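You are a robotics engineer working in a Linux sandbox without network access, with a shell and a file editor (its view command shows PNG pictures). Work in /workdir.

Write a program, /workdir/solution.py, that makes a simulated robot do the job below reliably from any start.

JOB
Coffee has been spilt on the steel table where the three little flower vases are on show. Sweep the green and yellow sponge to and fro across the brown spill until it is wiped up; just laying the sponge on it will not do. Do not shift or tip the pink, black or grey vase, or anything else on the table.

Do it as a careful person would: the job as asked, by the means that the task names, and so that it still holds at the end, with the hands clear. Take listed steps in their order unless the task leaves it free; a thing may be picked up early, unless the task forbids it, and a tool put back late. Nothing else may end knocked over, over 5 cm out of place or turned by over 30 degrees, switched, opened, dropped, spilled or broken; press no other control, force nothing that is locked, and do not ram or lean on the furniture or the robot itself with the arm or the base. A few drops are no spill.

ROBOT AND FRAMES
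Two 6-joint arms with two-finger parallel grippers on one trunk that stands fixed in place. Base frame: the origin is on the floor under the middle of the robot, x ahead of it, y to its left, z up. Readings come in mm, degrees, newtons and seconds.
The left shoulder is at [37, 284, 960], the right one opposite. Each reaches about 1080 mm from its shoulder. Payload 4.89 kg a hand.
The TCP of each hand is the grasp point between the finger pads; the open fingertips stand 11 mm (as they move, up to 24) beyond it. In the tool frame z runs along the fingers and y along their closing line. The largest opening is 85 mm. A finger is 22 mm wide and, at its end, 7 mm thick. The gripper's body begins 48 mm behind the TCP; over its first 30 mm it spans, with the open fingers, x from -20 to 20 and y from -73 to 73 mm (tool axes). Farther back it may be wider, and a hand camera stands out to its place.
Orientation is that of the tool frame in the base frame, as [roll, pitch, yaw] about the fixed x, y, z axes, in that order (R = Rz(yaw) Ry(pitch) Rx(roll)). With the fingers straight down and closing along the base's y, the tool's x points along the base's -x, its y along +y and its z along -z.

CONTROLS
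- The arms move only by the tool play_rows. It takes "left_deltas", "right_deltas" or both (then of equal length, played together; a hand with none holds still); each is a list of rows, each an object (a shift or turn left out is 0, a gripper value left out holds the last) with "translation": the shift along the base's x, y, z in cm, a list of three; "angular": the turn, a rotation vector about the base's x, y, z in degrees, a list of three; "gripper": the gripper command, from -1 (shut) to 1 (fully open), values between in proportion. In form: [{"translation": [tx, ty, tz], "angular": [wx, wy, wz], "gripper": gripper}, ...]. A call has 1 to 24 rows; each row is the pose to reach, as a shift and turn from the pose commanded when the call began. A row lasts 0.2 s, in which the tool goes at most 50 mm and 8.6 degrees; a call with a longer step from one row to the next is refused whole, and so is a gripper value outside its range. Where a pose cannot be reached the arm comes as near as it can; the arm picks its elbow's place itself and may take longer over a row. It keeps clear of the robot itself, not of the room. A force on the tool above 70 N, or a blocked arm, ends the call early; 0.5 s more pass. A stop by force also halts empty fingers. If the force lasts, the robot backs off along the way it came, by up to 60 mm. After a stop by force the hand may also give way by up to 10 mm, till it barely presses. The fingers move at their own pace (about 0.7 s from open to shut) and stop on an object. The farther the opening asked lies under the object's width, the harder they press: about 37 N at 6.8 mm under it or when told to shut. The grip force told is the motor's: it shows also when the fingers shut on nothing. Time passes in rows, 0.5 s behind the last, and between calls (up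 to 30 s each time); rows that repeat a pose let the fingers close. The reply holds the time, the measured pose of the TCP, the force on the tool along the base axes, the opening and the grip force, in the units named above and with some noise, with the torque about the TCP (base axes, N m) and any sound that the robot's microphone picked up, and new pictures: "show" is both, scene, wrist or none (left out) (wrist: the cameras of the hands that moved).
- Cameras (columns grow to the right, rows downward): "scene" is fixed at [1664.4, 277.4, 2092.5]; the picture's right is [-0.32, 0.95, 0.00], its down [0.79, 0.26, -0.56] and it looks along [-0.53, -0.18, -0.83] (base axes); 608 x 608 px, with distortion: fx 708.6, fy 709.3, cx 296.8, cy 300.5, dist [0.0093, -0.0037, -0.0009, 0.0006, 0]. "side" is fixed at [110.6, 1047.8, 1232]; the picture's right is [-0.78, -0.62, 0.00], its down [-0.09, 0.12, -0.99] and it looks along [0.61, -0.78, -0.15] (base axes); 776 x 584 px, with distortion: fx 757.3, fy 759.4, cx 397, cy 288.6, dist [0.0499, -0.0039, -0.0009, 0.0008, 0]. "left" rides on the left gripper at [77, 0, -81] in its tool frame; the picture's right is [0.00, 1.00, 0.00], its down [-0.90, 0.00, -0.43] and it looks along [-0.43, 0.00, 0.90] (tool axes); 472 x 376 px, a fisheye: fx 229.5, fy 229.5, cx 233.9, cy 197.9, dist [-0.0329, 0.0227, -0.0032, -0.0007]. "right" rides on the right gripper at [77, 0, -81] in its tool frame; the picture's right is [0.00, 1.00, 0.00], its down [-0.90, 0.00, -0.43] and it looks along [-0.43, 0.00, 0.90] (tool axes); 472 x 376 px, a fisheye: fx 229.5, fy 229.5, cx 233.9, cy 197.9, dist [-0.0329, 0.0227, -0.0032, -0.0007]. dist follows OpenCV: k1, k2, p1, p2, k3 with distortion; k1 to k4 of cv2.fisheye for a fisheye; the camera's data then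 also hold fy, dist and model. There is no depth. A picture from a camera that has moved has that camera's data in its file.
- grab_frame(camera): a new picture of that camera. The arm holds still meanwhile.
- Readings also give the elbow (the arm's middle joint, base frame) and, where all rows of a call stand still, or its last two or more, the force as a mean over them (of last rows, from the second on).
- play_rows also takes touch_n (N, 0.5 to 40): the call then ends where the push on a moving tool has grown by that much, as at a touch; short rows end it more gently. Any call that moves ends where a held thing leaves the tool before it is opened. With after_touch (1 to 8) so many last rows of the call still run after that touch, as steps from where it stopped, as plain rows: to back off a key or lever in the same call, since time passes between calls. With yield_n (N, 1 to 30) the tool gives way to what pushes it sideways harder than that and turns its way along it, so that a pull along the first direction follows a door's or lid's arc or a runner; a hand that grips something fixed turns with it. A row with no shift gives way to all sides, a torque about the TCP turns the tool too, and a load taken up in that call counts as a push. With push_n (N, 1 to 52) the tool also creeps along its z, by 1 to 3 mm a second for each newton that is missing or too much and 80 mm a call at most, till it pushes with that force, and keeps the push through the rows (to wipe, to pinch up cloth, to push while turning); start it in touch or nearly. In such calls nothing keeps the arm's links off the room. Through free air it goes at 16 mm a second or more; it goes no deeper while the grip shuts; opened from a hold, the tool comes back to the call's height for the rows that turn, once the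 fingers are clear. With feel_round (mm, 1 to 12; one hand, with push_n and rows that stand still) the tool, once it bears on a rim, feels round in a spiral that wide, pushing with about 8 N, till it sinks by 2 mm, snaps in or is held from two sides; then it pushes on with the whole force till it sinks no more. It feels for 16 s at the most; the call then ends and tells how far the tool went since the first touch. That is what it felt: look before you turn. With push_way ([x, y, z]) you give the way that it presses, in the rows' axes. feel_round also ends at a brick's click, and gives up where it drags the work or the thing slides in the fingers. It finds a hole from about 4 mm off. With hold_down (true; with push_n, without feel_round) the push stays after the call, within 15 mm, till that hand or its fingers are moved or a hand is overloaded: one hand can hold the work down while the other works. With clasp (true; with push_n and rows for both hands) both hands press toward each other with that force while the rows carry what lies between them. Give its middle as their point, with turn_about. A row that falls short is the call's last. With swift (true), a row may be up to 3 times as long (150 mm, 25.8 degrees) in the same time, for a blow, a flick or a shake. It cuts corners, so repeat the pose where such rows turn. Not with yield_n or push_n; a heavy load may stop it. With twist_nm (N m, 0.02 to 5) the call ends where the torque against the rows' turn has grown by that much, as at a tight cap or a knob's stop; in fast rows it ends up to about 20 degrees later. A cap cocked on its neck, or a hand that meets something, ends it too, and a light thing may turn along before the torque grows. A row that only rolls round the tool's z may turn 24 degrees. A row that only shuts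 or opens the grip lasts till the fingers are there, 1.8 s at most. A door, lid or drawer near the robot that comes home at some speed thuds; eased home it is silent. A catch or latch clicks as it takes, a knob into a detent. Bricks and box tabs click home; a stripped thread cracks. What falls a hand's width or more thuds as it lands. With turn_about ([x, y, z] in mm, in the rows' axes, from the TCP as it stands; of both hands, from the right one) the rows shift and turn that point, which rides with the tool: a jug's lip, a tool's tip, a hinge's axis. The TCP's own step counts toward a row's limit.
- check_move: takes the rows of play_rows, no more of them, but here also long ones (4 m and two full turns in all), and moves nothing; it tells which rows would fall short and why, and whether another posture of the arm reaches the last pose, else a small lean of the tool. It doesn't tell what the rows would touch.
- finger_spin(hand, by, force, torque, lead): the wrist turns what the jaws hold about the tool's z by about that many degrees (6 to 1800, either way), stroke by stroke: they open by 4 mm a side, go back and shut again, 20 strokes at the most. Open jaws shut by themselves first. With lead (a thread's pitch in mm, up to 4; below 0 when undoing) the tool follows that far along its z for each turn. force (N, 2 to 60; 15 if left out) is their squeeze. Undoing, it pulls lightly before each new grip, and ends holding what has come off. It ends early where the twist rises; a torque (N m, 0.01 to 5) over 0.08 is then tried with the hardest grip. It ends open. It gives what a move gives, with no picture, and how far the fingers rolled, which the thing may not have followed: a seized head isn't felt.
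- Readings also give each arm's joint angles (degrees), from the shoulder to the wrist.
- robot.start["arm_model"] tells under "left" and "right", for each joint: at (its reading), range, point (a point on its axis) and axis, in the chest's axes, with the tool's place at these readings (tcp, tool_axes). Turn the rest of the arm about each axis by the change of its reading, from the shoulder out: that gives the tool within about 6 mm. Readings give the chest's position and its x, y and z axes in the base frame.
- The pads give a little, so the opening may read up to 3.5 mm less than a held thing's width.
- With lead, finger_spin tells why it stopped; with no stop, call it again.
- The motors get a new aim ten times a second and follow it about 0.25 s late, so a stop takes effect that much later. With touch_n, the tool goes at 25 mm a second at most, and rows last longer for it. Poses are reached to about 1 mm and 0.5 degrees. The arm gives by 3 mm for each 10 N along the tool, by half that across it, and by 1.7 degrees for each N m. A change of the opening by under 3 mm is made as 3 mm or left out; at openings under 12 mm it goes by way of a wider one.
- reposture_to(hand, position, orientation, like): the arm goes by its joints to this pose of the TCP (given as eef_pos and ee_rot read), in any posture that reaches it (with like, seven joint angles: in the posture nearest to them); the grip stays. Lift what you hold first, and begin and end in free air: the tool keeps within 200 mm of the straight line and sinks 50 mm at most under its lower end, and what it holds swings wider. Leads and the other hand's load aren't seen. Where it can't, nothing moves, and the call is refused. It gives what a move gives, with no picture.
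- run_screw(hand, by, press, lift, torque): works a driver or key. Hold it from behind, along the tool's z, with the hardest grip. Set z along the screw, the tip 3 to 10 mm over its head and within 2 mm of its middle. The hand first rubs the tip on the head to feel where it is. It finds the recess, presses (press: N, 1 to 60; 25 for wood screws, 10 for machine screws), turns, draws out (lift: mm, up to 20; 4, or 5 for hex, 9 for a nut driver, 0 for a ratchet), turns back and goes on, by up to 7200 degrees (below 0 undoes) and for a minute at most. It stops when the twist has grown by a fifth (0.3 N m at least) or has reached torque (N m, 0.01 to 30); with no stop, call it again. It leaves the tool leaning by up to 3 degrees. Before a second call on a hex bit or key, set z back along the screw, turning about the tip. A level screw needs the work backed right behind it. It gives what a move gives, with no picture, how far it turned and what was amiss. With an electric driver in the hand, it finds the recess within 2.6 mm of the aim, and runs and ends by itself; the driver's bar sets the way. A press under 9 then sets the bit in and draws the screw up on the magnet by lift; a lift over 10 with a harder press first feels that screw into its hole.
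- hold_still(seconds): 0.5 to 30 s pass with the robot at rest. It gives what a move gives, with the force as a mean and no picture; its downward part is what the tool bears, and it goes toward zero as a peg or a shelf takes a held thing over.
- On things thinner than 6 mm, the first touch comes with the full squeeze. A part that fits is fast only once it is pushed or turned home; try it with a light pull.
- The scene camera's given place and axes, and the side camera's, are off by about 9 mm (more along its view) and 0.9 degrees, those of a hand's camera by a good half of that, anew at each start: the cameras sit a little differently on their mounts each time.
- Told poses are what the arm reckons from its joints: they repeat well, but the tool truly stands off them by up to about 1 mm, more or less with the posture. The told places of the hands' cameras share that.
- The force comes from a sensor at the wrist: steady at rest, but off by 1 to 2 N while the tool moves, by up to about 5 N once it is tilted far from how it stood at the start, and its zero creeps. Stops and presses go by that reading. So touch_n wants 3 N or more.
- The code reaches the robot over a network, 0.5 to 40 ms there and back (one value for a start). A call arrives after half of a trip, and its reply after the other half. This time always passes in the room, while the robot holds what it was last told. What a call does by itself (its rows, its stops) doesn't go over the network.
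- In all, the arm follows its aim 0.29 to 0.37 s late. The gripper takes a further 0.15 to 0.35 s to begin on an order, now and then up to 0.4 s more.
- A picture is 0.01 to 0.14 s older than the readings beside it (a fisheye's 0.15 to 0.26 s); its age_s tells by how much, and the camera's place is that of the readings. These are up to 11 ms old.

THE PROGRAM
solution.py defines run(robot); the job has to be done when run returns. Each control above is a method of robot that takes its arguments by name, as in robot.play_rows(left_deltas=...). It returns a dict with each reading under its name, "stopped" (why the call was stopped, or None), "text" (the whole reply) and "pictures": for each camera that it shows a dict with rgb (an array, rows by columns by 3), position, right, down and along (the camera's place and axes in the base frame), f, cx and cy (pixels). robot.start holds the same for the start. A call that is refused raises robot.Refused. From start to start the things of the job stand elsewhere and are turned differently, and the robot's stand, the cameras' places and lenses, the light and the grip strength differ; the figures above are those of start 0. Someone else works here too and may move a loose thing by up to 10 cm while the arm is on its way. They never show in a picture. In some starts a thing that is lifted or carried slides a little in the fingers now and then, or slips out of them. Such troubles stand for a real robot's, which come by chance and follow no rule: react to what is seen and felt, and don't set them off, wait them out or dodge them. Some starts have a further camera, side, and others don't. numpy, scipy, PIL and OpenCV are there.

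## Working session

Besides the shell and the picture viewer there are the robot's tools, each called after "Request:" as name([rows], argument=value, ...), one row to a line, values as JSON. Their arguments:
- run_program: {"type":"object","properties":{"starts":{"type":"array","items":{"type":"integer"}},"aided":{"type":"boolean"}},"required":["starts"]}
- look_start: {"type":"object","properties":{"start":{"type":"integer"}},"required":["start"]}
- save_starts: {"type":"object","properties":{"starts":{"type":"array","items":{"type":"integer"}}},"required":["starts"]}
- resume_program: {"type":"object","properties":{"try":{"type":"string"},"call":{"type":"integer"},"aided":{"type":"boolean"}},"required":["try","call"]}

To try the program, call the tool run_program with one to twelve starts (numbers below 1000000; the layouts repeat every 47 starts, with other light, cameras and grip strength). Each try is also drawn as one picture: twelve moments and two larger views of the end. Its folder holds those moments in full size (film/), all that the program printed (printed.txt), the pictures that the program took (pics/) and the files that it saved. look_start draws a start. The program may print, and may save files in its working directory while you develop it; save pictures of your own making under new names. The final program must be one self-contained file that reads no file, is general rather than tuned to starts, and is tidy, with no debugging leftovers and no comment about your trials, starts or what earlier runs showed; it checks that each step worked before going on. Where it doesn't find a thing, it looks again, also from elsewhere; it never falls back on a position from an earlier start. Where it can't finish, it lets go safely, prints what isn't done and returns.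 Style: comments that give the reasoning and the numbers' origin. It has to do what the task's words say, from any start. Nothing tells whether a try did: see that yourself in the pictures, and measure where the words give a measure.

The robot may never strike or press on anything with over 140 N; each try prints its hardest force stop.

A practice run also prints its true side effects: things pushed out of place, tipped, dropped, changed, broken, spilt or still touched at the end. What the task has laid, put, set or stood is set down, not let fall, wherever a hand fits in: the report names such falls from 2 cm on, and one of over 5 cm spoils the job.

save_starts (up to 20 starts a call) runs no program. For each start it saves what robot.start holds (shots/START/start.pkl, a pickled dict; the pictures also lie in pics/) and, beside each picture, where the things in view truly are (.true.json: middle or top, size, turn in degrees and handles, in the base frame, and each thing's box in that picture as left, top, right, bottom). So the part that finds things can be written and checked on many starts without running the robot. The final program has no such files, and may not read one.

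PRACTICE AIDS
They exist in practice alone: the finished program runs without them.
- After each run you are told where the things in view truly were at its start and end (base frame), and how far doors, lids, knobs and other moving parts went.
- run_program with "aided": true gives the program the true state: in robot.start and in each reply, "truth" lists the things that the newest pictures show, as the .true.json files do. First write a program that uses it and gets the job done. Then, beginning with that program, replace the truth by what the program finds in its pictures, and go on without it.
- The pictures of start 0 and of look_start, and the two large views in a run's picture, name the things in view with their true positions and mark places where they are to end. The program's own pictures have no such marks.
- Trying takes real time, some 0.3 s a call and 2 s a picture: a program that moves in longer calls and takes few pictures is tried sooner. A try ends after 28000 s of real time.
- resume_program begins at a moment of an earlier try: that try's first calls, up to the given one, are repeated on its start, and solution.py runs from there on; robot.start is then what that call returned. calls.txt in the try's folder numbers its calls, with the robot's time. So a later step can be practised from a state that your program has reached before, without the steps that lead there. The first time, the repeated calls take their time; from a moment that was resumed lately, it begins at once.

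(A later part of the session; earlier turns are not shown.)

```bash
cd /workdir; mkdir -p dev; cat > dev/mosaic.py <<'E'
import pickle, json, numpy as np, cv2, sys
def load(s): return pickle.load(open(f'/workdir/shots/{s}/start.pkl','rb'))
for k in range(0,47,12):
    ims=[]
    for s in range(k,k+12):
        if s<47:
            d=load(s); im=d['pictures']['scene']['rgb'][:,:,::-1].copy()
            im=cv2.resize(im,(500,500),interpolation=cv2.INTER_AREA)
            cv2.putText(im,str(s),(5,25),0,0.9,(0,255,255),2)
        else: im=np.zeros((500,500,3),np.uint8)
        ims.append(im)
    M=np.vstack([np.hstack(ims[i:i+4]) for i in range(0,12,4)])
    cv2.imwrite(f'/workdir/dev/m{k}.png',M)
for s in range(47):
    d=load(s); t=json.load(open(f'/workdir/shots/{s}/pics/000_scene.true.json'))
    print(s, list(d['pictures']), d['pictures']['scene']['rgb'].shape, d['pictures']['scene']['position'], d['pictures']['scene']['f'], d['left_eef_pos'], d['right_eef_pos'], d['chest position'])
    for th in t['things']:
        if th['name']=='sponge': print('    ',th)
        else: print('    ',th['name'],th['centre'],th.get('size'))
E
python3 dev/mosaic.py
```

```text
0 ['scene', 'right', 'left', 'side'] (608, 608, 3) [1664.4  277.4 2092.5] 708.6 [628.2, 186.7, 1086.8] [583.7, -360.4, 1072.2] [0.1, -0.2, 959.9]
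     {'name': 'sponge', 'centre': [750.0, -270.0, 866.0], 'corners': [[776.0, -223.0, 853.0], [696.0, -264.0, 853.0], [724.0, -317.0, 853.0], [804.0, -276.0, 879.0]], 'top_z': 882.0, 'box': [170, 202, 202, 244]}
     bud vase [1033.0, 200.0, 917.0] [62.0, 62.0, 135.0]
     bud vase [1277.0, 120.0, 892.0] [44.0, 44.0, 85.0]
     bud vase [1296.0, 330.0, 925.0] [62.0, 62.0, 150.0]
     saucepan lid [900.0, 517.0, 965.0] [180.0, 180.0, 58.0]
1 ['scene', 'right', 'left', 'side'] (608, 608, 3) [ 903.  -603.  1724.4] 490.1 [513.3, 225.3, 1104.7] [521.2, -207.5, 1095.4] [0.0, -0.0, 960.0]
     {'name': 'sponge', 'centre': [1062.0, -76.0, 866.0], 'corners': [[1018.0, -44.0, 853.0], [1016.0, -104.0, 853.0], [1105.0, -108.0, 867.0], [1108.0, -48.0, 853.0]], 'top_z': 882.0, 'box': [356, 368, 406, 407]}
     bud vase [1133.0, 150.0, 917.0] [62.0, 62.0, 135.0]
     bud vase [1377.0, 70.0, 892.0] [44.0, 44.0, 85.0]
     bud vase [1396.0, 280.0, 925.0] [62.0, 62.0, 150.0]
2 ['scene', 'right', 'left', 'side'] (608, 608, 3) [1569.1 -564.4 1504.1] 435.1 [529.5, 182.3, 1108.2] [509.6, -232.3, 1134.8] [0.0, 0.1, 960.0]
     {'name': 'sponge', 'centre': [839.0, -160.0, 866.0], 'corners': [[812.0, -113.0, 853.0], [786.0, -167.0, 853.0], [866.0, -207.0, 867.0], [892.0, -153.0, 853.0]], 'top_z': 882.0, 'box': [166, 352, 201, 392]}
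     bud vase [1133.0, 200.0, 917.0] [62.0, 62.0, 135.0]
     bud vase [1377.0, 120.0, 892.0] [44.0, 44.0, 85.0]
     bud vase [1396.0, 330.0, 925.0] [62.0, 62.0, 150.0]
3 ['scene', 'right', 'left', 'side'] (608, 608, 3) [ 994.3 -633.8 1625.2] 473.9 [528.6, 189.6, 1154.1] [532.3, -176.1, 1123.1] [-0.1, 0.1, 960.0]
     {'name': 'sponge', 'centre': [936.0, -105.0, 866.0], 'corners': [[970.0, -63.0, 867.0], [884.0, -90.0, 879.0], [902.0, -147.0, 853.0], [988.0, -120.0, 853.0]], 'top_z': 882.0, 'box': [287, 378, 339, 419]}
     bud vase [1083.0, 200.0, 917.0] [62.0, 62.0, 135.0]
     bud vase [1327.0, 120.0, 892.0] [44.0, 44.0, 85.0]
     bud vase [1346.0, 330.0, 925.0] [62.0, 62.0, 150.0]
4 ['scene', 'right', 'left', 'side'] (608, 608, 3) [1007.3 -832.5 1640. ] 507.2 [468.2, 74.9, 1165.8] [500.0, -353.4, 1068.2] [-0.0, -0.1, 959.9]
     {'name': 'sponge', 'centre': [838.0, -366.0, 866.0], 'corners': [[859.0, -316.0, 879.0], [800.0, -328.0, 853.0], [817.0, -416.0, 853.0], [876.0, -404.0, 867.0]], 'top_z': 882.0, 'box': [246, 415, 287, 472]}
     bud vase [1033.0, 150.0, 917.0] [62.0, 62.0, 135.0]
     bud vase [1277.0, 70.0, 892.0] [44.0, 44.0, 85.0]
     bud vase [1296.0, 280.0, 925.0] [62.0, 62.0, 150.0]
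5 ['scene', 'right', 'left', 'side'] (608, 608, 3) [ 676.5  614.  1746.2] 427.5 [587.8, 163.3, 1068.2] [565.8, -343.8, 1144.5] [0.1, -0.1, 960.0]
     {'name': 'sponge', 'centre': [728.0, -372.0, 866.0], 'corners': [[699.0, -327.0, 853.0], [675.0, -382.0, 853.0], [757.0, -417.0, 867.0], [781.0, -362.0, 853.0]], 'top_z': 882.0, 'box': [397, 288, 437, 321]}
     bud vase [1083.0, 150.0, 917.0] [62.0, 62.0, 135.0]
     bud vase [1327.0, 70.0, 892.0] [44.0, 44.0, 85.0]
     bud vase [1346.0, 280.0, 925.0] [62.0, 62.0, 150.0]
6 ['scene', 'right', 'left', 'side'] (608, 608, 3) [1367.8 -697.1 1870.3] 384.2 [587.3, 232.0, 1162.0] [364.9, -641.8, 1086.8] [-0.1, -0.2, 960.0]
     {'name': 'sponge', 'centre': [853.0, -271.0, 866.0], 'corners': [[864.0, -218.0, 867.0], [808.0, -241.0, 853.0], [842.0, -324.0, 853.0], [898.0, -301.0, 853.0]], 'top_z': 882.0, 'box': [264, 373, 295, 408]}
     bud vase [1033.0, 250.0, 917.0] [62.0, 62.0, 135.0]
     bud vase [1277.0, 170.0, 892.0] [44.0, 44.0, 85.0]
     bud vase [1296.0, 380.0, 925.0] [62.0, 62.0, 150.0]
7 ['scene', 'right', 'left', 'side'] (608, 608, 3) [1332.4  442.7 1774. ] 470.6 [543.4, 134.5, 1077.8] [485.5, -280.0, 1103.5] [0.2, 0.1, 959.9]
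     {'name': 'sponge', 'centre': [709.0, -336.0, 866.0], 'corners': [[688.0, -286.0, 853.0], [655.0, -336.0, 867.0], [730.0, -386.0, 879.0], [763.0, -336.0, 853.0]], 'top_z': 882.0, 'box': [217, 178, 256, 206]}
     bud vase [1033.0, 150.0, 917.0] [62.0, 62.0, 135.0]
     bud vase [1277.0, 70.0, 892.0] [44.0, 44.0, 85.0]
     bud vase [1296.0, 280.0, 925.0] [62.0, 62.0, 150.0]
8 ['scene', 'right', 'left', 'side'] (608, 608, 3) [1699.4 -367.2 1966.3] 657.4 [623.9, 404.6, 1073.6] [540.7, -147.9, 1119.7] [-0.0, 0.0, 959.9]
     {'name': 'sponge', 'centre': [799.0, 119.0, 866.0], 'corners': [[762.0, 158.0, 853.0], [749.0, 100.0, 867.0], [836.0, 80.0, 879.0], [849.0, 138.0, 853.0]], 'top_z': 882.0, 'box': [213, 285, 253, 329]}
     bud vase [1083.0, 250.0, 917.0] [62.0, 62.0, 135.0]
     bud vase [1327.0, 170.0, 892.0] [44.0, 44.0, 85.0]
     bud vase [1346.0, 380.0, 925.0] [62.0, 62.0, 150.0]
     saucepan lid [950.0, 567.0, 965.0] [180.0, 180.0, 58.0]
     saucepan [950.0, 650.0, 899.0] [344.0, 178.0, 97.0]
9 ['scene', 'right', 'left', 'side'] (608, 608, 3) [1536.   227.9 1679.2] 565.7 [632.5, 380.6, 1081.7] [587.9, -267.0, 1085.0] [-0.2, -0.2, 959.8]
     {'name': 'sponge', 'centre': [772.0, 77.0, 866.0], 'corners': [[731.0, 112.0, 867.0], [724.0, 52.0, 853.0], [814.0, 43.0, 853.0], [820.0, 102.0, 853.0]], 'top_z': 882.0, 'box': [254, 223, 298, 272]}
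     bud vase [1033.0, 150.0, 917.0] [62.0, 62.0, 135.0]
     bud vase [1277.0, 70.0, 892.0] [44.0, 44.0, 85.0]
     bud vase [1296.0, 280.0, 925.0] [62.0, 62.0, 150.0]
     saucepan lid [900.0, 467.0, 965.0] [180.0, 180.0, 58.0]
     saucepan [900.0, 550.0, 899.0] [344.0, 178.0, 97.0]
10 ['scene', 'right', 'left', 'side'] (608, 608, 3) [ 977.3 -487.4 1776.6] 479.6 [632.4, 232.4, 1103.9] [516.0, -218.5, 1089.0] [0.0, -0.1, 959.9]
     {'name': 'sponge', 'centre': [851.0, -176.0, 866.0], 'corners': [[887.0, -136.0, 853.0], [800.0, -158.0, 853.0], [815.0, -216.0, 867.0], [902.0, -194.0, 879.0]], 'top_z': 882.0, 'box': [249, 396, 298, 434]}
     bud vase [1033.0, 150.0, 917.0] [62.0, 62.0, 135.0]
     bud vase [1277.0, 70.0, 892.0] [44.0, 44.0, 85.0]
     bud vase [1296.0, 280.0, 925.0] [62.0, 62.0, 150.0]
     saucepan lid [900.0, 467.0, 965.0] [180.0, 180.0, 58.0]
     saucepan [900.0, 550.0, 899.0] [344.0, 178.0, 97.0]
11 ['scene', 'right', 'left', 'side'] (608, 608, 3) [1636.7  295.5 1650. ] 567.9 [592.8, 314.9, 1124.3] [540.6, -148.1, 1149.2] [-0.1, -0.0, 960.0]
     {'name': 'sponge', 'centre': [802.0, 97.0, 866.0], 'corners': [[815.0, 149.0, 853.0], [759.0, 129.0, 853.0], [788.0, 45.0, 867.0], [845.0, 65.0, 853.0]], 'top_z': 882.0, 'box': [251, 237, 301, 273]}
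     bud vase [1083.0, 200.0, 917.0] [62.0, 62.0, 135.0]
     bud vase [1327.0, 120.0, 892.0] [44.0, 44.0, 85.0]
     bud vase [1346.0, 330.0, 925.0] [62.0, 62.0, 150.0]
     saucepan lid [950.0, 517.0, 965.0] [180.0, 180.0, 58.0]
12 ['scene', 'right', 'left', 'side'] (608, 608, 3) [1163.6 -695.4 1504. ] 453.0 [571.9, 294.6, 1109.5] [529.1, -183.6, 1122.2] [0.0, -0.0, 960.0]
     {'name': 'sponge', 'centre': [859.0, -96.0, 866.0], 'corners': [[820.0, -58.0, 853.0], [809.0, -117.0, 853.0], [897.0, -134.0, 867.0], [909.0, -75.0, 853.0]], 'top_z': 882.0, 'box': [222, 390, 277, 435]}
     bud vase [1083.0, 250.0, 917.0] [62.0, 62.0, 135.0]
     bud vase [1327.0, 170.0, 892.0] [44.0, 44.0, 85.0]
     bud vase [1346.0, 380.0, 925.0] [62.0, 62.0, 150.0]
13 ['scene', 'right', 'left', 'side'] (608, 608, 3) [1517.1  524.9 1606.8] 547.9 [532.8, 175.8, 1164.6] [631.0, -433.5, 1122.9] [0.1, -0.0, 960.0]
     {'name': 'sponge', 'centre': [926.0, -322.0, 866.0], 'corners': [[895.0, -278.0, 853.0], [873.0, -334.0, 853.0], [957.0, -366.0, 879.0], [979.0, -310.0, 853.0]], 'top_z': 882.0, 'box': [138, 211, 189, 249]}
     bud vase [1083.0, 150.0, 917.0] [62.0, 62.0, 135.0]
     bud vase [1327.0, 70.0, 892.0] [44.0, 44.0, 85.0]
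     bud vase [1346.0, 280.0, 925.0] [62.0, 62.0, 150.0]
14 ['scene', 'right', 'left', 'side'] (608, 608, 3) [ 871.9 -550.2 1818.3] 528.9 [589.4, 232.7, 1120.7] [552.0, -292.6, 1133.5] [-0.0, -0.2, 960.0]
     {'name': 'sponge', 'centre': [938.0, -99.0, 866.0], 'corners': [[934.0, -45.0, 853.0], [890.0, -123.0, 867.0], [942.0, -153.0, 853.0], [986.0, -75.0, 853.0]], 'top_z': 882.0, 'box': [298, 349, 348, 405]}
     bud vase [1133.0, 200.0, 917.0] [62.0, 62.0, 135.0]
     bud vase [1377.0, 120.0, 892.0] [44.0, 44.0, 85.0]
     bud vase [1396.0, 330.0, 925.0] [62.0, 62.0, 150.0]
15 ['scene', 'right', 'left', 'side'] (608, 608, 3) [1122.7 -670.4 1643.5] 510.3 [640.1, 305.0, 1106.9] [616.5, -230.9, 1076.6] [-0.2, -0.1, 960.0]
     {'name': 'sponge', 'centre': [723.0, -8.0, 866.0], 'corners': [[688.0, 33.0, 853.0], [672.0, -25.0, 853.0], [758.0, -49.0, 879.0], [774.0, 9.0, 853.0]], 'top_z': 882.0, 'box': [180, 359, 233, 403]}
     bud vase [1083.0, 150.0, 917.0] [62.0, 62.0, 135.0]
     bud vase [1327.0, 70.0, 892.0] [44.0, 44.0, 85.0]
     bud vase [1346.0, 280.0, 925.0] [62.0, 62.0, 150.0]
     saucepan lid [950.0, 467.0, 965.0] [180.0, 180.0, 58.0]
     saucepan [950.0, 550.0, 899.0] [344.0, 178.0, 97.0]
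16 ['scene', 'right', 'left', 'side'] (608, 608, 3) [1270.   622.  1812.7] 475.7 [546.9, 120.2, 1125.4] [514.7, -312.5, 1154.3] [-0.0, 0.1, 960.1]
     {'name': 'sponge', 'centre': [804.0, -297.0, 866.0], 'corners': [[785.0, -247.0, 853.0], [765.0, -334.0, 853.0], [823.0, -347.0, 867.0], [843.0, -260.0, 879.0]], 'top_z': 882.0, 'box': [259, 169, 289, 202]}
     bud vase [1133.0, 250.0, 917.0] [62.0, 62.0, 135.0]
     bud vase [1377.0, 170.0, 892.0] [44.0, 44.0, 85.0]
     bud vase [1396.0, 380.0, 925.0] [62.0, 62.0, 150.0]
17 ['scene', 'right', 'left', 'side'] (608, 608, 3) [1709.9 -724.4 1729.1] 605.8 [566.3, 292.7, 1067.5] [536.0, -165.5, 1092.4] [0.1, -0.0, 960.0]
     {'name': 'sponge', 'centre': [829.0, -12.0, 866.0], 'corners': [[851.0, 37.0, 853.0], [775.0, -11.0, 853.0], [807.0, -61.0, 867.0], [883.0, -13.0, 879.0]], 'top_z': 882.0, 'box': [172, 338, 220, 368]}
     bud vase [1133.0, 250.0, 917.0] [62.0, 62.0, 135.0]
     bud vase [1377.0, 170.0, 892.0] [44.0, 44.0, 85.0]
     bud vase [1396.0, 380.0, 925.0] [62.0, 62.0, 150.0]
18 ['scene', 'right', 'left', 'side'] (608, 608, 3) [1272.6 -469.9 1705.9] 443.2 [534.9, 283.9, 1121.2] [521.1, -206.0, 1157.3] [0.1, 0.0, 959.9]
     {'name': 'sponge', 'centre': [715.0, -96.0, 866.0], 'corners': [[738.0, -47.0, 867.0], [678.0, -56.0, 853.0], [693.0, -145.0, 853.0], [752.0, -136.0, 853.0]], 'top_z': 882.0, 'box': [166, 357, 213, 403]}
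     bud vase [1033.0, 200.0, 917.0] [62.0, 62.0, 135.0]
     bud vase [1277.0, 120.0, 892.0] [44.0, 44.0, 85.0]
     bud vase [1296.0, 330.0, 925.0] [62.0, 62.0, 150.0]
19 ['scene', 'right', 'left', 'side'] (608, 608, 3) [ 874.6  696.9 1668.4] 422.0 [536.4, 163.2, 1152.0] [533.7, -301.0, 1166.9] [0.3, 0.1, 960.0]
     {'name': 'sponge', 'centre': [899.0, -401.0, 866.0], 'corners': [[870.0, -356.0, 867.0], [846.0, -410.0, 853.0], [928.0, -446.0, 853.0], [952.0, -392.0, 853.0]], 'top_z': 882.0, 'box': [327, 256, 361, 282]}
     bud vase [1083.0, 150.0, 917.0] [62.0, 62.0, 135.0]
     bud vase [1327.0, 70.0, 892.0] [44.0, 44.0, 85.0]
     bud vase [1346.0, 280.0, 925.0] [62.0, 62.0, 150.0]
20 ['scene', 'right', 'left', 'side'] (608, 608, 3) [ 835.7 -837.1 1573.9] 532.5 [589.0, 129.3, 1113.2] [615.5, -340.7, 1079.2] [0.1, -0.1, 959.9]
     {'name': 'sponge', 'centre': [744.0, -328.0, 866.0], 'corners': [[721.0, -279.0, 879.0], [690.0, -330.0, 853.0], [767.0, -377.0, 853.0], [798.0, -325.0, 867.0]], 'top_z': 882.0, 'box': [222, 397, 291, 461]}
     bud vase [1033.0, 150.0, 917.0] [62.0, 62.0, 135.0]
     bud vase [1277.0, 70.0, 892.0] [44.0, 44.0, 85.0]
     bud vase [1296.0, 280.0, 925.0] [62.0, 62.0, 150.0]
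21 ['scene', 'right', 'left', 'side'] (608, 608, 3) [1341.5  489.8 1788.7] 466.5 [545.4, 128.8, 1109.6] [554.6, -341.1, 1117.4] [0.1, -0.0, 960.1]
     {'name': 'sponge', 'centre': [962.0, -214.0, 866.0], 'corners': [[1005.0, -181.0, 853.0], [915.0, -187.0, 853.0], [919.0, -247.0, 853.0], [1009.0, -241.0, 867.0]], 'top_z': 882.0, 'box': [181, 223, 224, 262]}
     bud vase [1083.0, 200.0, 917.0] [62.0, 62.0, 135.0]
     bud vase [1327.0, 120.0, 892.0] [44.0, 44.0, 85.0]
     bud vase [1346.0, 330.0, 925.0] [62.0, 62.0, 150.0]
22 ['scene', 'right', 'left', 'side'] (608, 608, 3) [1135.4 -555.3 1809.9] 510.4 [536.9, 161.0, 1069.9] [662.1, -302.9, 1078.2] [-0.1, -0.1, 960.0]
     {'name': 'sponge', 'centre': [965.0, -124.0, 866.0], 'corners': [[956.0, -71.0, 853.0], [920.0, -153.0, 853.0], [974.0, -177.0, 853.0], [1010.0, -95.0, 867.0]], 'top_z': 882.0, 'box': [257, 364, 309, 419]}
     bud vase [1133.0, 150.0, 917.0] [62.0, 62.0, 135.0]
     bud vase [1377.0, 70.0, 892.0] [44.0, 44.0, 85.0]
     bud vase [1396.0, 280.0, 925.0] [62.0, 62.0, 150.0]
23 ['scene', 'right', 'left', 'side'] (608, 608, 3) [1010.8 -682.4 1704.4] 485.6 [546.5, 124.5, 1117.5] [545.3, -259.6, 1136.6] [0.0, -0.2, 959.8]
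     {'name': 'sponge', 'centre': [841.0, -277.0, 866.0], 'corners': [[858.0, -226.0, 853.0], [787.0, -280.0, 853.0], [824.0, -328.0, 853.0], [895.0, -274.0, 867.0]], 'top_z': 882.0, 'box': [231, 383, 289, 435]}
     bud vase [1083.0, 200.0, 917.0] [62.0, 62.0, 135.0]
     bud vase [1327.0, 120.0, 892.0] [44.0, 44.0, 85.0]
     bud vase [1346.0, 330.0, 925.0] [62.0, 62.0, 150.0]
24 ['scene', 'right', 'left', 'side'] (608, 608, 3) [1411.3  538.2 1692.2] 525.5 [601.1, 320.5, 1105.1] [555.2, -79.6, 1106.5] [-0.1, -0.1, 959.8]
     {'name': 'sponge', 'centre': [773.0, 156.0, 866.0], 'corners': [[752.0, 206.0, 879.0], [719.0, 155.0, 853.0], [794.0, 106.0, 853.0], [827.0, 157.0, 853.0]], 'top_z': 882.0, 'box': [290, 219, 342, 260]}
     bud vase [1033.0, 250.0, 917.0] [62.0, 62.0, 135.0]
     bud vase [1277.0, 170.0, 892.0] [44.0, 44.0, 85.0]
     bud vase [1296.0, 380.0, 925.0] [62.0, 62.0, 150.0]
     saucepan lid [900.0, 567.0, 965.0] [180.0, 180.0, 58.0]
25 ['scene', 'right', 'left', 'side'] (608, 608, 3) [1636.   229.7 1698.6] 596.7 [648.6, 287.1, 1070.7] [599.8, -241.2, 1098.6] [-0.1, 0.0, 960.0]
     {'name': 'sponge', 'centre': [792.0, -161.0, 866.0], 'corners': [[785.0, -108.0, 853.0], [745.0, -188.0, 853.0], [799.0, -214.0, 853.0], [839.0, -134.0, 867.0]], 'top_z': 882.0, 'box': [122, 214, 179, 258]}
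     bud vase [1083.0, 250.0, 917.0] [62.0, 62.0, 135.0]
     bud vase [1327.0, 170.0, 892.0] [44.0, 44.0, 85.0]
     bud vase [1346.0, 380.0, 925.0] [62.0, 62.0, 150.0]
     saucepan lid [950.0, 567.0, 965.0] [180.0, 180.0, 58.0]
26 ['scene', 'right', 'left', 'side'] (608, 608, 3) [1484.6  774.4 1562. ] 616.2 [567.4, 256.7, 1156.5] [538.2, -156.4, 1154.5] [0.2, 0.0, 959.9]
     {'name': 'sponge', 'centre': [858.0, -46.0, 866.0], 'corners': [[822.0, -6.0, 867.0], [807.0, -64.0, 853.0], [894.0, -86.0, 853.0], [909.0, -28.0, 853.0]], 'top_z': 882.0, 'box': [254, 234, 308, 272]}
     bud vase [1133.0, 250.0, 917.0] [62.0, 62.0, 135.0]
     bud vase [1377.0, 170.0, 892.0] [44.0, 44.0, 85.0]
     bud vase [1396.0, 380.0, 925.0] [62.0, 62.0, 150.0]
27 ['scene', 'right', 'left', 'side'] (608, 608, 3) [ 955.6 -679.7 1523.1] 497.4 [527.8, 318.3, 1148.3] [533.5, -169.2, 1142.8] [-0.0, 0.1, 959.8]
     {'name': 'sponge', 'centre': [759.0, 109.0, 866.0], 'corners': [[763.0, 163.0, 853.0], [708.0, 92.0, 867.0], [755.0, 55.0, 853.0], [810.0, 126.0, 853.0]], 'top_z': 882.0, 'box': [241, 346, 294, 390]}
     bud vase [1033.0, 200.0, 917.0] [62.0, 62.0, 135.0]
     bud vase [1277.0, 120.0, 892.0] [44.0, 44.0, 85.0]
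     bud vase [1296.0, 330.0, 925.0] [62.0, 62.0, 150.0]
28 ['scene', 'right', 'left', 'side'] (608, 608, 3) [1493.1  597.9 1647. ] 549.5 [514.8, 222.2, 1148.8] [530.6, -180.1, 1075.3] [0.0, -0.0, 960.1]
     {'name': 'sponge', 'centre': [1019.0, -64.0, 866.0], 'corners': [[994.0, -16.0, 853.0], [965.0, -69.0, 867.0], [1044.0, -112.0, 879.0], [1073.0, -59.0, 867.0]], 'top_z': 882.0, 'box': [154, 250, 209, 291]}
     bud vase [1083.0, 250.0, 917.0] [62.0, 62.0, 135.0]
     bud vase [1327.0, 170.0, 892.0] [44.0, 44.0, 85.0]
     bud vase [1346.0, 380.0, 925.0] [62.0, 62.0, 150.0]
29 ['scene', 'right', 'left', 'side'] (608, 608, 3) [1074.3 -535.8 1712.6] 458.4 [596.2, 222.0, 1067.8] [535.5, -165.1, 1129.1] [0.0, -0.2, 960.1]
     {'name': 'sponge', 'centre': [834.0, -16.0, 866.0], 'corners': [[837.0, 38.0, 867.0], [783.0, -34.0, 879.0], [831.0, -70.0, 853.0], [885.0, 2.0, 853.0]], 'top_z': 882.0, 'box': [242, 350, 293, 396]}
     bud vase [1083.0, 200.0, 917.0] [62.0, 62.0, 135.0]
     bud vase [1327.0, 120.0, 892.0] [44.0, 44.0, 85.0]
     bud vase [1346.0, 330.0, 925.0] [62.0, 62.0, 150.0]
30 ['scene', 'right', 'left', 'side'] (608, 608, 3) [1519.5  477.5 1748.6] 474.9 [527.5, 189.8, 1136.9] [511.1, -230.1, 1162.7] [-0.2, -0.1, 960.0]
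     {'name': 'sponge', 'centre': [836.0, -60.0, 866.0], 'corners': [[859.0, -11.0, 853.0], [800.0, -20.0, 853.0], [813.0, -109.0, 879.0], [872.0, -100.0, 853.0]], 'top_z': 882.0, 'box': [244, 217, 287, 251]}
     bud vase [1133.0, 200.0, 917.0] [62.0, 62.0, 135.0]
     bud vase [1377.0, 120.0, 892.0] [44.0, 44.0, 85.0]
     bud vase [1396.0, 330.0, 925.0] [62.0, 62.0, 150.0]
31 ['scene', 'right', 'left', 'side'] (608, 608, 3) [1118.9 -616.6 1673.9] 481.2 [540.8, 148.4, 1097.1] [587.7, -241.1, 1077.6] [0.1, -0.0, 960.0]
     {'name': 'sponge', 'centre': [1010.0, -177.0, 866.0], 'corners': [[1010.0, -123.0, 867.0], [960.0, -157.0, 853.0], [1010.0, -231.0, 853.0], [1060.0, -197.0, 853.0]], 'top_z': 882.0, 'box': [296, 390, 343, 449]}
     bud vase [1083.0, 200.0, 917.0] [62.0, 62.0, 135.0]
     bud vase [1327.0, 120.0, 892.0] [44.0, 44.0, 85.0]
     bud vase [1346.0, 330.0, 925.0] [62.0, 62.0, 150.0]
32 ['scene', 'right', 'left', 'side'] (608, 608, 3) [1551.   441.1 1711.1] 490.1 [601.7, 373.9, 1107.0] [536.0, -164.9, 1141.8] [0.1, 0.0, 960.1]
     {'name': 'sponge', 'centre': [760.0, 29.0, 866.0], 'corners': [[719.0, 65.0, 853.0], [712.0, 5.0, 867.0], [801.0, -7.0, 879.0], [808.0, 53.0, 867.0]], 'top_z': 882.0, 'box': [250, 206, 291, 245]}
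     bud vase [1133.0, 200.0, 917.0] [62.0, 62.0, 135.0]
     bud vase [1377.0, 120.0, 892.0] [44.0, 44.0, 85.0]
     bud vase [1396.0, 330.0, 925.0] [62.0, 62.0, 150.0]
33 ['scene', 'right', 'left', 'side'] (608, 608, 3) [1578.7  445.7 1579.2] 566.6 [613.1, 195.5, 1122.1] [512.7, -226.4, 1140.3] [0.2, -0.0, 960.2]
     {'name': 'sponge', 'centre': [720.0, -140.0, 866.0], 'corners': [[734.0, -88.0, 853.0], [667.0, -147.0, 853.0], [706.0, -192.0, 867.0], [773.0, -133.0, 879.0]], 'top_z': 882.0, 'box': [222, 206, 258, 244]}
     bud vase [1033.0, 200.0, 917.0] [62.0, 62.0, 135.0]
     bud vase [1277.0, 120.0, 892.0] [44.0, 44.0, 85.0]
     bud vase [1296.0, 330.0, 925.0] [62.0, 62.0, 150.0]
34 ['scene', 'right', 'left', 'side'] (608, 608, 3) [ 903.5 -623.7 1666.2] 515.9 [520.5, 207.4, 1126.1] [515.8, -220.2, 1071.7] [0.2, -0.0, 960.0]
     {'name': 'sponge', 'centre': [740.0, -154.0, 866.0], 'corners': [[719.0, -104.0, 853.0], [702.0, -192.0, 867.0], [761.0, -204.0, 853.0], [778.0, -116.0, 853.0]], 'top_z': 882.0, 'box': [206, 390, 260, 452]}
     bud vase [1033.0, 200.0, 917.0] [62.0, 62.0, 135.0]
     bud vase [1277.0, 120.0, 892.0] [44.0, 44.0, 85.0]
     bud vase [1296.0, 330.0, 925.0] [62.0, 62.0, 150.0]
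35 ['scene', 'right', 'left', 'side'] (608, 608, 3) [1041.9 -723.  1544. ] 518.5 [652.3, 341.0, 1066.3] [625.8, -274.4, 1080.5] [-0.1, -0.1, 960.0]
     {'name': 'sponge', 'centre': [987.0, -14.0, 866.0], 'corners': [[1027.0, 22.0, 867.0], [938.0, 9.0, 879.0], [947.0, -50.0, 853.0], [1036.0, -37.0, 853.0]], 'top_z': 882.0, 'box': [311, 375, 364, 412]}
     bud vase [1083.0, 250.0, 917.0] [62.0, 62.0, 135.0]
     bud vase [1327.0, 170.0, 892.0] [44.0, 44.0, 85.0]
     bud vase [1346.0, 380.0, 925.0] [62.0, 62.0, 150.0]
     saucepan lid [950.0, 567.0, 965.0] [180.0, 180.0, 58.0]
     saucepan [950.0, 650.0, 899.0] [344.0, 178.0, 97.0]
36 ['scene', 'right', 'left', 'side'] (608, 608, 3) [1435.3  646.7 1602.5] 534.0 [531.2, 181.9, 1107.9] [554.7, -248.5, 1163.8] [-0.1, -0.2, 960.1]
     {'name': 'sponge', 'centre': [869.0, -118.0, 866.0], 'corners': [[858.0, -65.0, 867.0], [825.0, -149.0, 879.0], [880.0, -171.0, 853.0], [913.0, -87.0, 853.0]], 'top_z': 882.0, 'box': [205, 237, 245, 278]}
     bud vase [1033.0, 250.0, 917.0] [62.0, 62.0, 135.0]
     bud vase [1277.0, 170.0, 892.0] [44.0, 44.0, 85.0]
     bud vase [1296.0, 380.0, 925.0] [62.0, 62.0, 150.0]
37 ['scene', 'right', 'left', 'side'] (608, 608, 3) [1508.8 -523.5 1963.3] 378.7 [595.8, 175.6, 1067.5] [364.0, -645.6, 1132.4] [-0.0, -0.1, 959.9]
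     {'name': 'sponge', 'centre': [895.0, -308.0, 866.0], 'corners': [[867.0, -262.0, 853.0], [842.0, -317.0, 867.0], [923.0, -354.0, 879.0], [948.0, -300.0, 853.0]], 'top_z': 882.0, 'box': [231, 350, 254, 382]}
     bud vase [1133.0, 250.0, 917.0] [62.0, 62.0, 135.0]
     bud vase [1377.0, 170.0, 892.0] [44.0, 44.0, 85.0]
     bud vase [1396.0, 380.0, 925.0] [62.0, 62.0, 150.0]
38 ['scene', 'right', 'left', 'side'] (608, 608, 3) [1222.2 -746.8 1585.2] 456.9 [626.1, 207.0, 1094.4] [527.1, -281.6, 1089.9] [-0.0, 0.0, 959.9]
     {'name': 'sponge', 'centre': [841.0, -302.0, 866.0], 'corners': [[886.0, -272.0, 853.0], [796.0, -272.0, 853.0], [796.0, -332.0, 867.0], [886.0, -332.0, 879.0]], 'top_z': 882.0, 'box': [177, 393, 236, 441]}
     bud vase [1083.0, 250.0, 917.0] [62.0, 62.0, 135.0]
     bud vase [1327.0, 170.0, 892.0] [44.0, 44.0, 85.0]
     bud vase [1346.0, 380.0, 925.0] [62.0, 62.0, 150.0]
39 ['scene', 'right', 'left', 'side'] (608, 608, 3) [1526.1 -635.3 1531.5] 426.2 [521.6, 204.8, 1105.7] [574.9, -361.3, 1115.1] [-0.0, 0.0, 960.0]
     {'name': 'sponge', 'centre': [912.0, -267.0, 866.0], 'corners': [[889.0, -218.0, 853.0], [876.0, -307.0, 853.0], [935.0, -316.0, 853.0], [948.0, -227.0, 867.0]], 'top_z': 882.0, 'box': [169, 379, 222, 423]}
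     bud vase [1083.0, 250.0, 917.0] [62.0, 62.0, 135.0]
     bud vase [1327.0, 170.0, 892.0] [44.0, 44.0, 85.0]
     bud vase [1346.0, 380.0, 925.0] [62.0, 62.0, 150.0]
40 ['scene', 'right', 'left', 'side'] (608, 608, 3) [1570.1 -445.3 1622.7] 459.3 [539.7, 149.9, 1164.8] [605.0, -240.9, 1059.2] [0.1, -0.2, 959.9]
     {'name': 'sponge', 'centre': [884.0, -201.0, 866.0], 'corners': [[865.0, -151.0, 853.0], [845.0, -238.0, 853.0], [903.0, -251.0, 867.0], [923.0, -164.0, 879.0]], 'top_z': 882.0, 'box': [128, 376, 181, 420]}
     bud vase [1133.0, 200.0, 917.0] [62.0, 62.0, 135.0]
     bud vase [1377.0, 120.0, 892.0] [44.0, 44.0, 85.0]
     bud vase [1396.0, 330.0, 925.0] [62.0, 62.0, 150.0]
41 ['scene', 'right', 'left', 'side'] (608, 608, 3) [1017.7 -476.4 1776. ] 488.4 [601.9, 318.5, 1145.5] [559.7, -232.7, 1088.5] [0.1, -0.0, 959.8]
     {'name': 'sponge', 'centre': [786.0, 16.0, 866.0], 'corners': [[816.0, 61.0, 853.0], [756.0, 61.0, 867.0], [756.0, -29.0, 879.0], [816.0, -29.0, 853.0]], 'top_z': 882.0, 'box': [235, 366, 277, 417]}
     bud vase [1033.0, 250.0, 917.0] [62.0, 62.0, 135.0]
     bud vase [1277.0, 170.0, 892.0] [44.0, 44.0, 85.0]
     bud vase [1296.0, 380.0, 925.0] [62.0, 62.0, 150.0]
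     saucepan lid [900.0, 567.0, 965.0] [180.0, 180.0, 58.0]
42 ['scene', 'right', 'left', 'side'] (608, 608, 3) [1108.  -776.9 1646.2] 498.5 [523.7, 199.4, 1157.2] [557.8, -250.9, 1088.6] [0.1, 0.1, 960.1]
     {'name': 'sponge', 'centre': [983.0, -297.0, 866.0], 'corners': [[1006.0, -248.0, 853.0], [929.0, -294.0, 867.0], [960.0, -346.0, 853.0], [1037.0, -300.0, 853.0]], 'top_z': 882.0, 'box': [257, 418, 316, 470]}
     bud vase [1133.0, 200.0, 917.0] [62.0, 62.0, 135.0]
     bud vase [1377.0, 120.0, 892.0] [44.0, 44.0, 85.0]
     bud vase [1396.0, 330.0, 925.0] [62.0, 62.0, 150.0]
43 ['scene', 'right', 'left', 'side'] (608, 608, 3) [1290.9 -451.4 1748. ] 455.0 [489.5, 273.3, 1152.2] [594.0, -210.5, 1110.8] [-0.1, 0.1, 960.1]
     {'name': 'sponge', 'centre': [839.0, -100.0, 866.0], 'corners': [[847.0, -47.0, 867.0], [787.0, -113.0, 879.0], [831.0, -153.0, 853.0], [891.0, -87.0, 853.0]], 'top_z': 882.0, 'box': [187, 406, 235, 448]}
     bud vase [1083.0, 250.0, 917.0] [62.0, 62.0, 135.0]
     bud vase [1327.0, 170.0, 892.0] [44.0, 44.0, 85.0]
     bud vase [1346.0, 380.0, 925.0] [62.0, 62.0, 150.0]
44 ['scene', 'right', 'left', 'side'] (608, 608, 3) [ 929.9 -548.5 1803.7] 605.4 [581.3, 259.0, 1142.8] [620.9, -295.9, 1076.9] [-0.0, 0.1, 960.2]
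     {'name': 'sponge', 'centre': [834.0, -274.0, 866.0], 'corners': [[842.0, -221.0, 853.0], [782.0, -287.0, 853.0], [826.0, -327.0, 853.0], [886.0, -261.0, 867.0]], 'top_z': 882.0, 'box': [204, 432, 275, 505]}
     bud vase [1083.0, 250.0, 917.0] [62.0, 62.0, 135.0]
     bud vase [1327.0, 170.0, 892.0] [44.0, 44.0, 85.0]
     bud vase [1346.0, 380.0, 925.0] [62.0, 62.0, 150.0]
45 ['scene', 'right', 'left', 'side'] (608, 608, 3) [1077.8 -655.2 1569.2] 476.0 [498.3, 256.6, 1132.7] [535.6, -165.2, 1079.5] [-0.1, -0.1, 960.0]
     {'name': 'sponge', 'centre': [768.0, 86.0, 866.0], 'corners': [[756.0, 139.0, 853.0], [715.0, 95.0, 867.0], [780.0, 33.0, 879.0], [821.0, 77.0, 867.0]], 'top_z': 882.0, 'box': [231, 353, 274, 395]}
     bud vase [1083.0, 250.0, 917.0] [62.0, 62.0, 135.0]
     bud vase [1327.0, 170.0, 892.0] [44.0, 44.0, 85.0]
     bud vase [1346.0, 380.0, 925.0] [62.0, 62.0, 150.0]
46 ['scene', 'right', 'left', 'side'] (608, 608, 3) [1235.5  573.5 1821.8] 503.5 [541.0, 148.4, 1115.2] [522.1, -288.4, 1100.9] [-0.1, 0.2, 960.0]
     {'name': 'sponge', 'centre': [926.0, -354.0, 866.0], 'corners': [[931.0, -300.0, 853.0], [874.0, -370.0, 853.0], [921.0, -408.0, 853.0], [978.0, -338.0, 879.0]], 'top_z': 882.0, 'box': [214, 165, 247, 201]}
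     bud vase [1133.0, 200.0, 917.0] [62.0, 62.0, 135.0]
     bud vase [1377.0, 120.0, 892.0] [44.0, 44.0, 85.0]
     bud vase [1396.0, 330.0, 925.0] [62.0, 62.0, 150.0]
```

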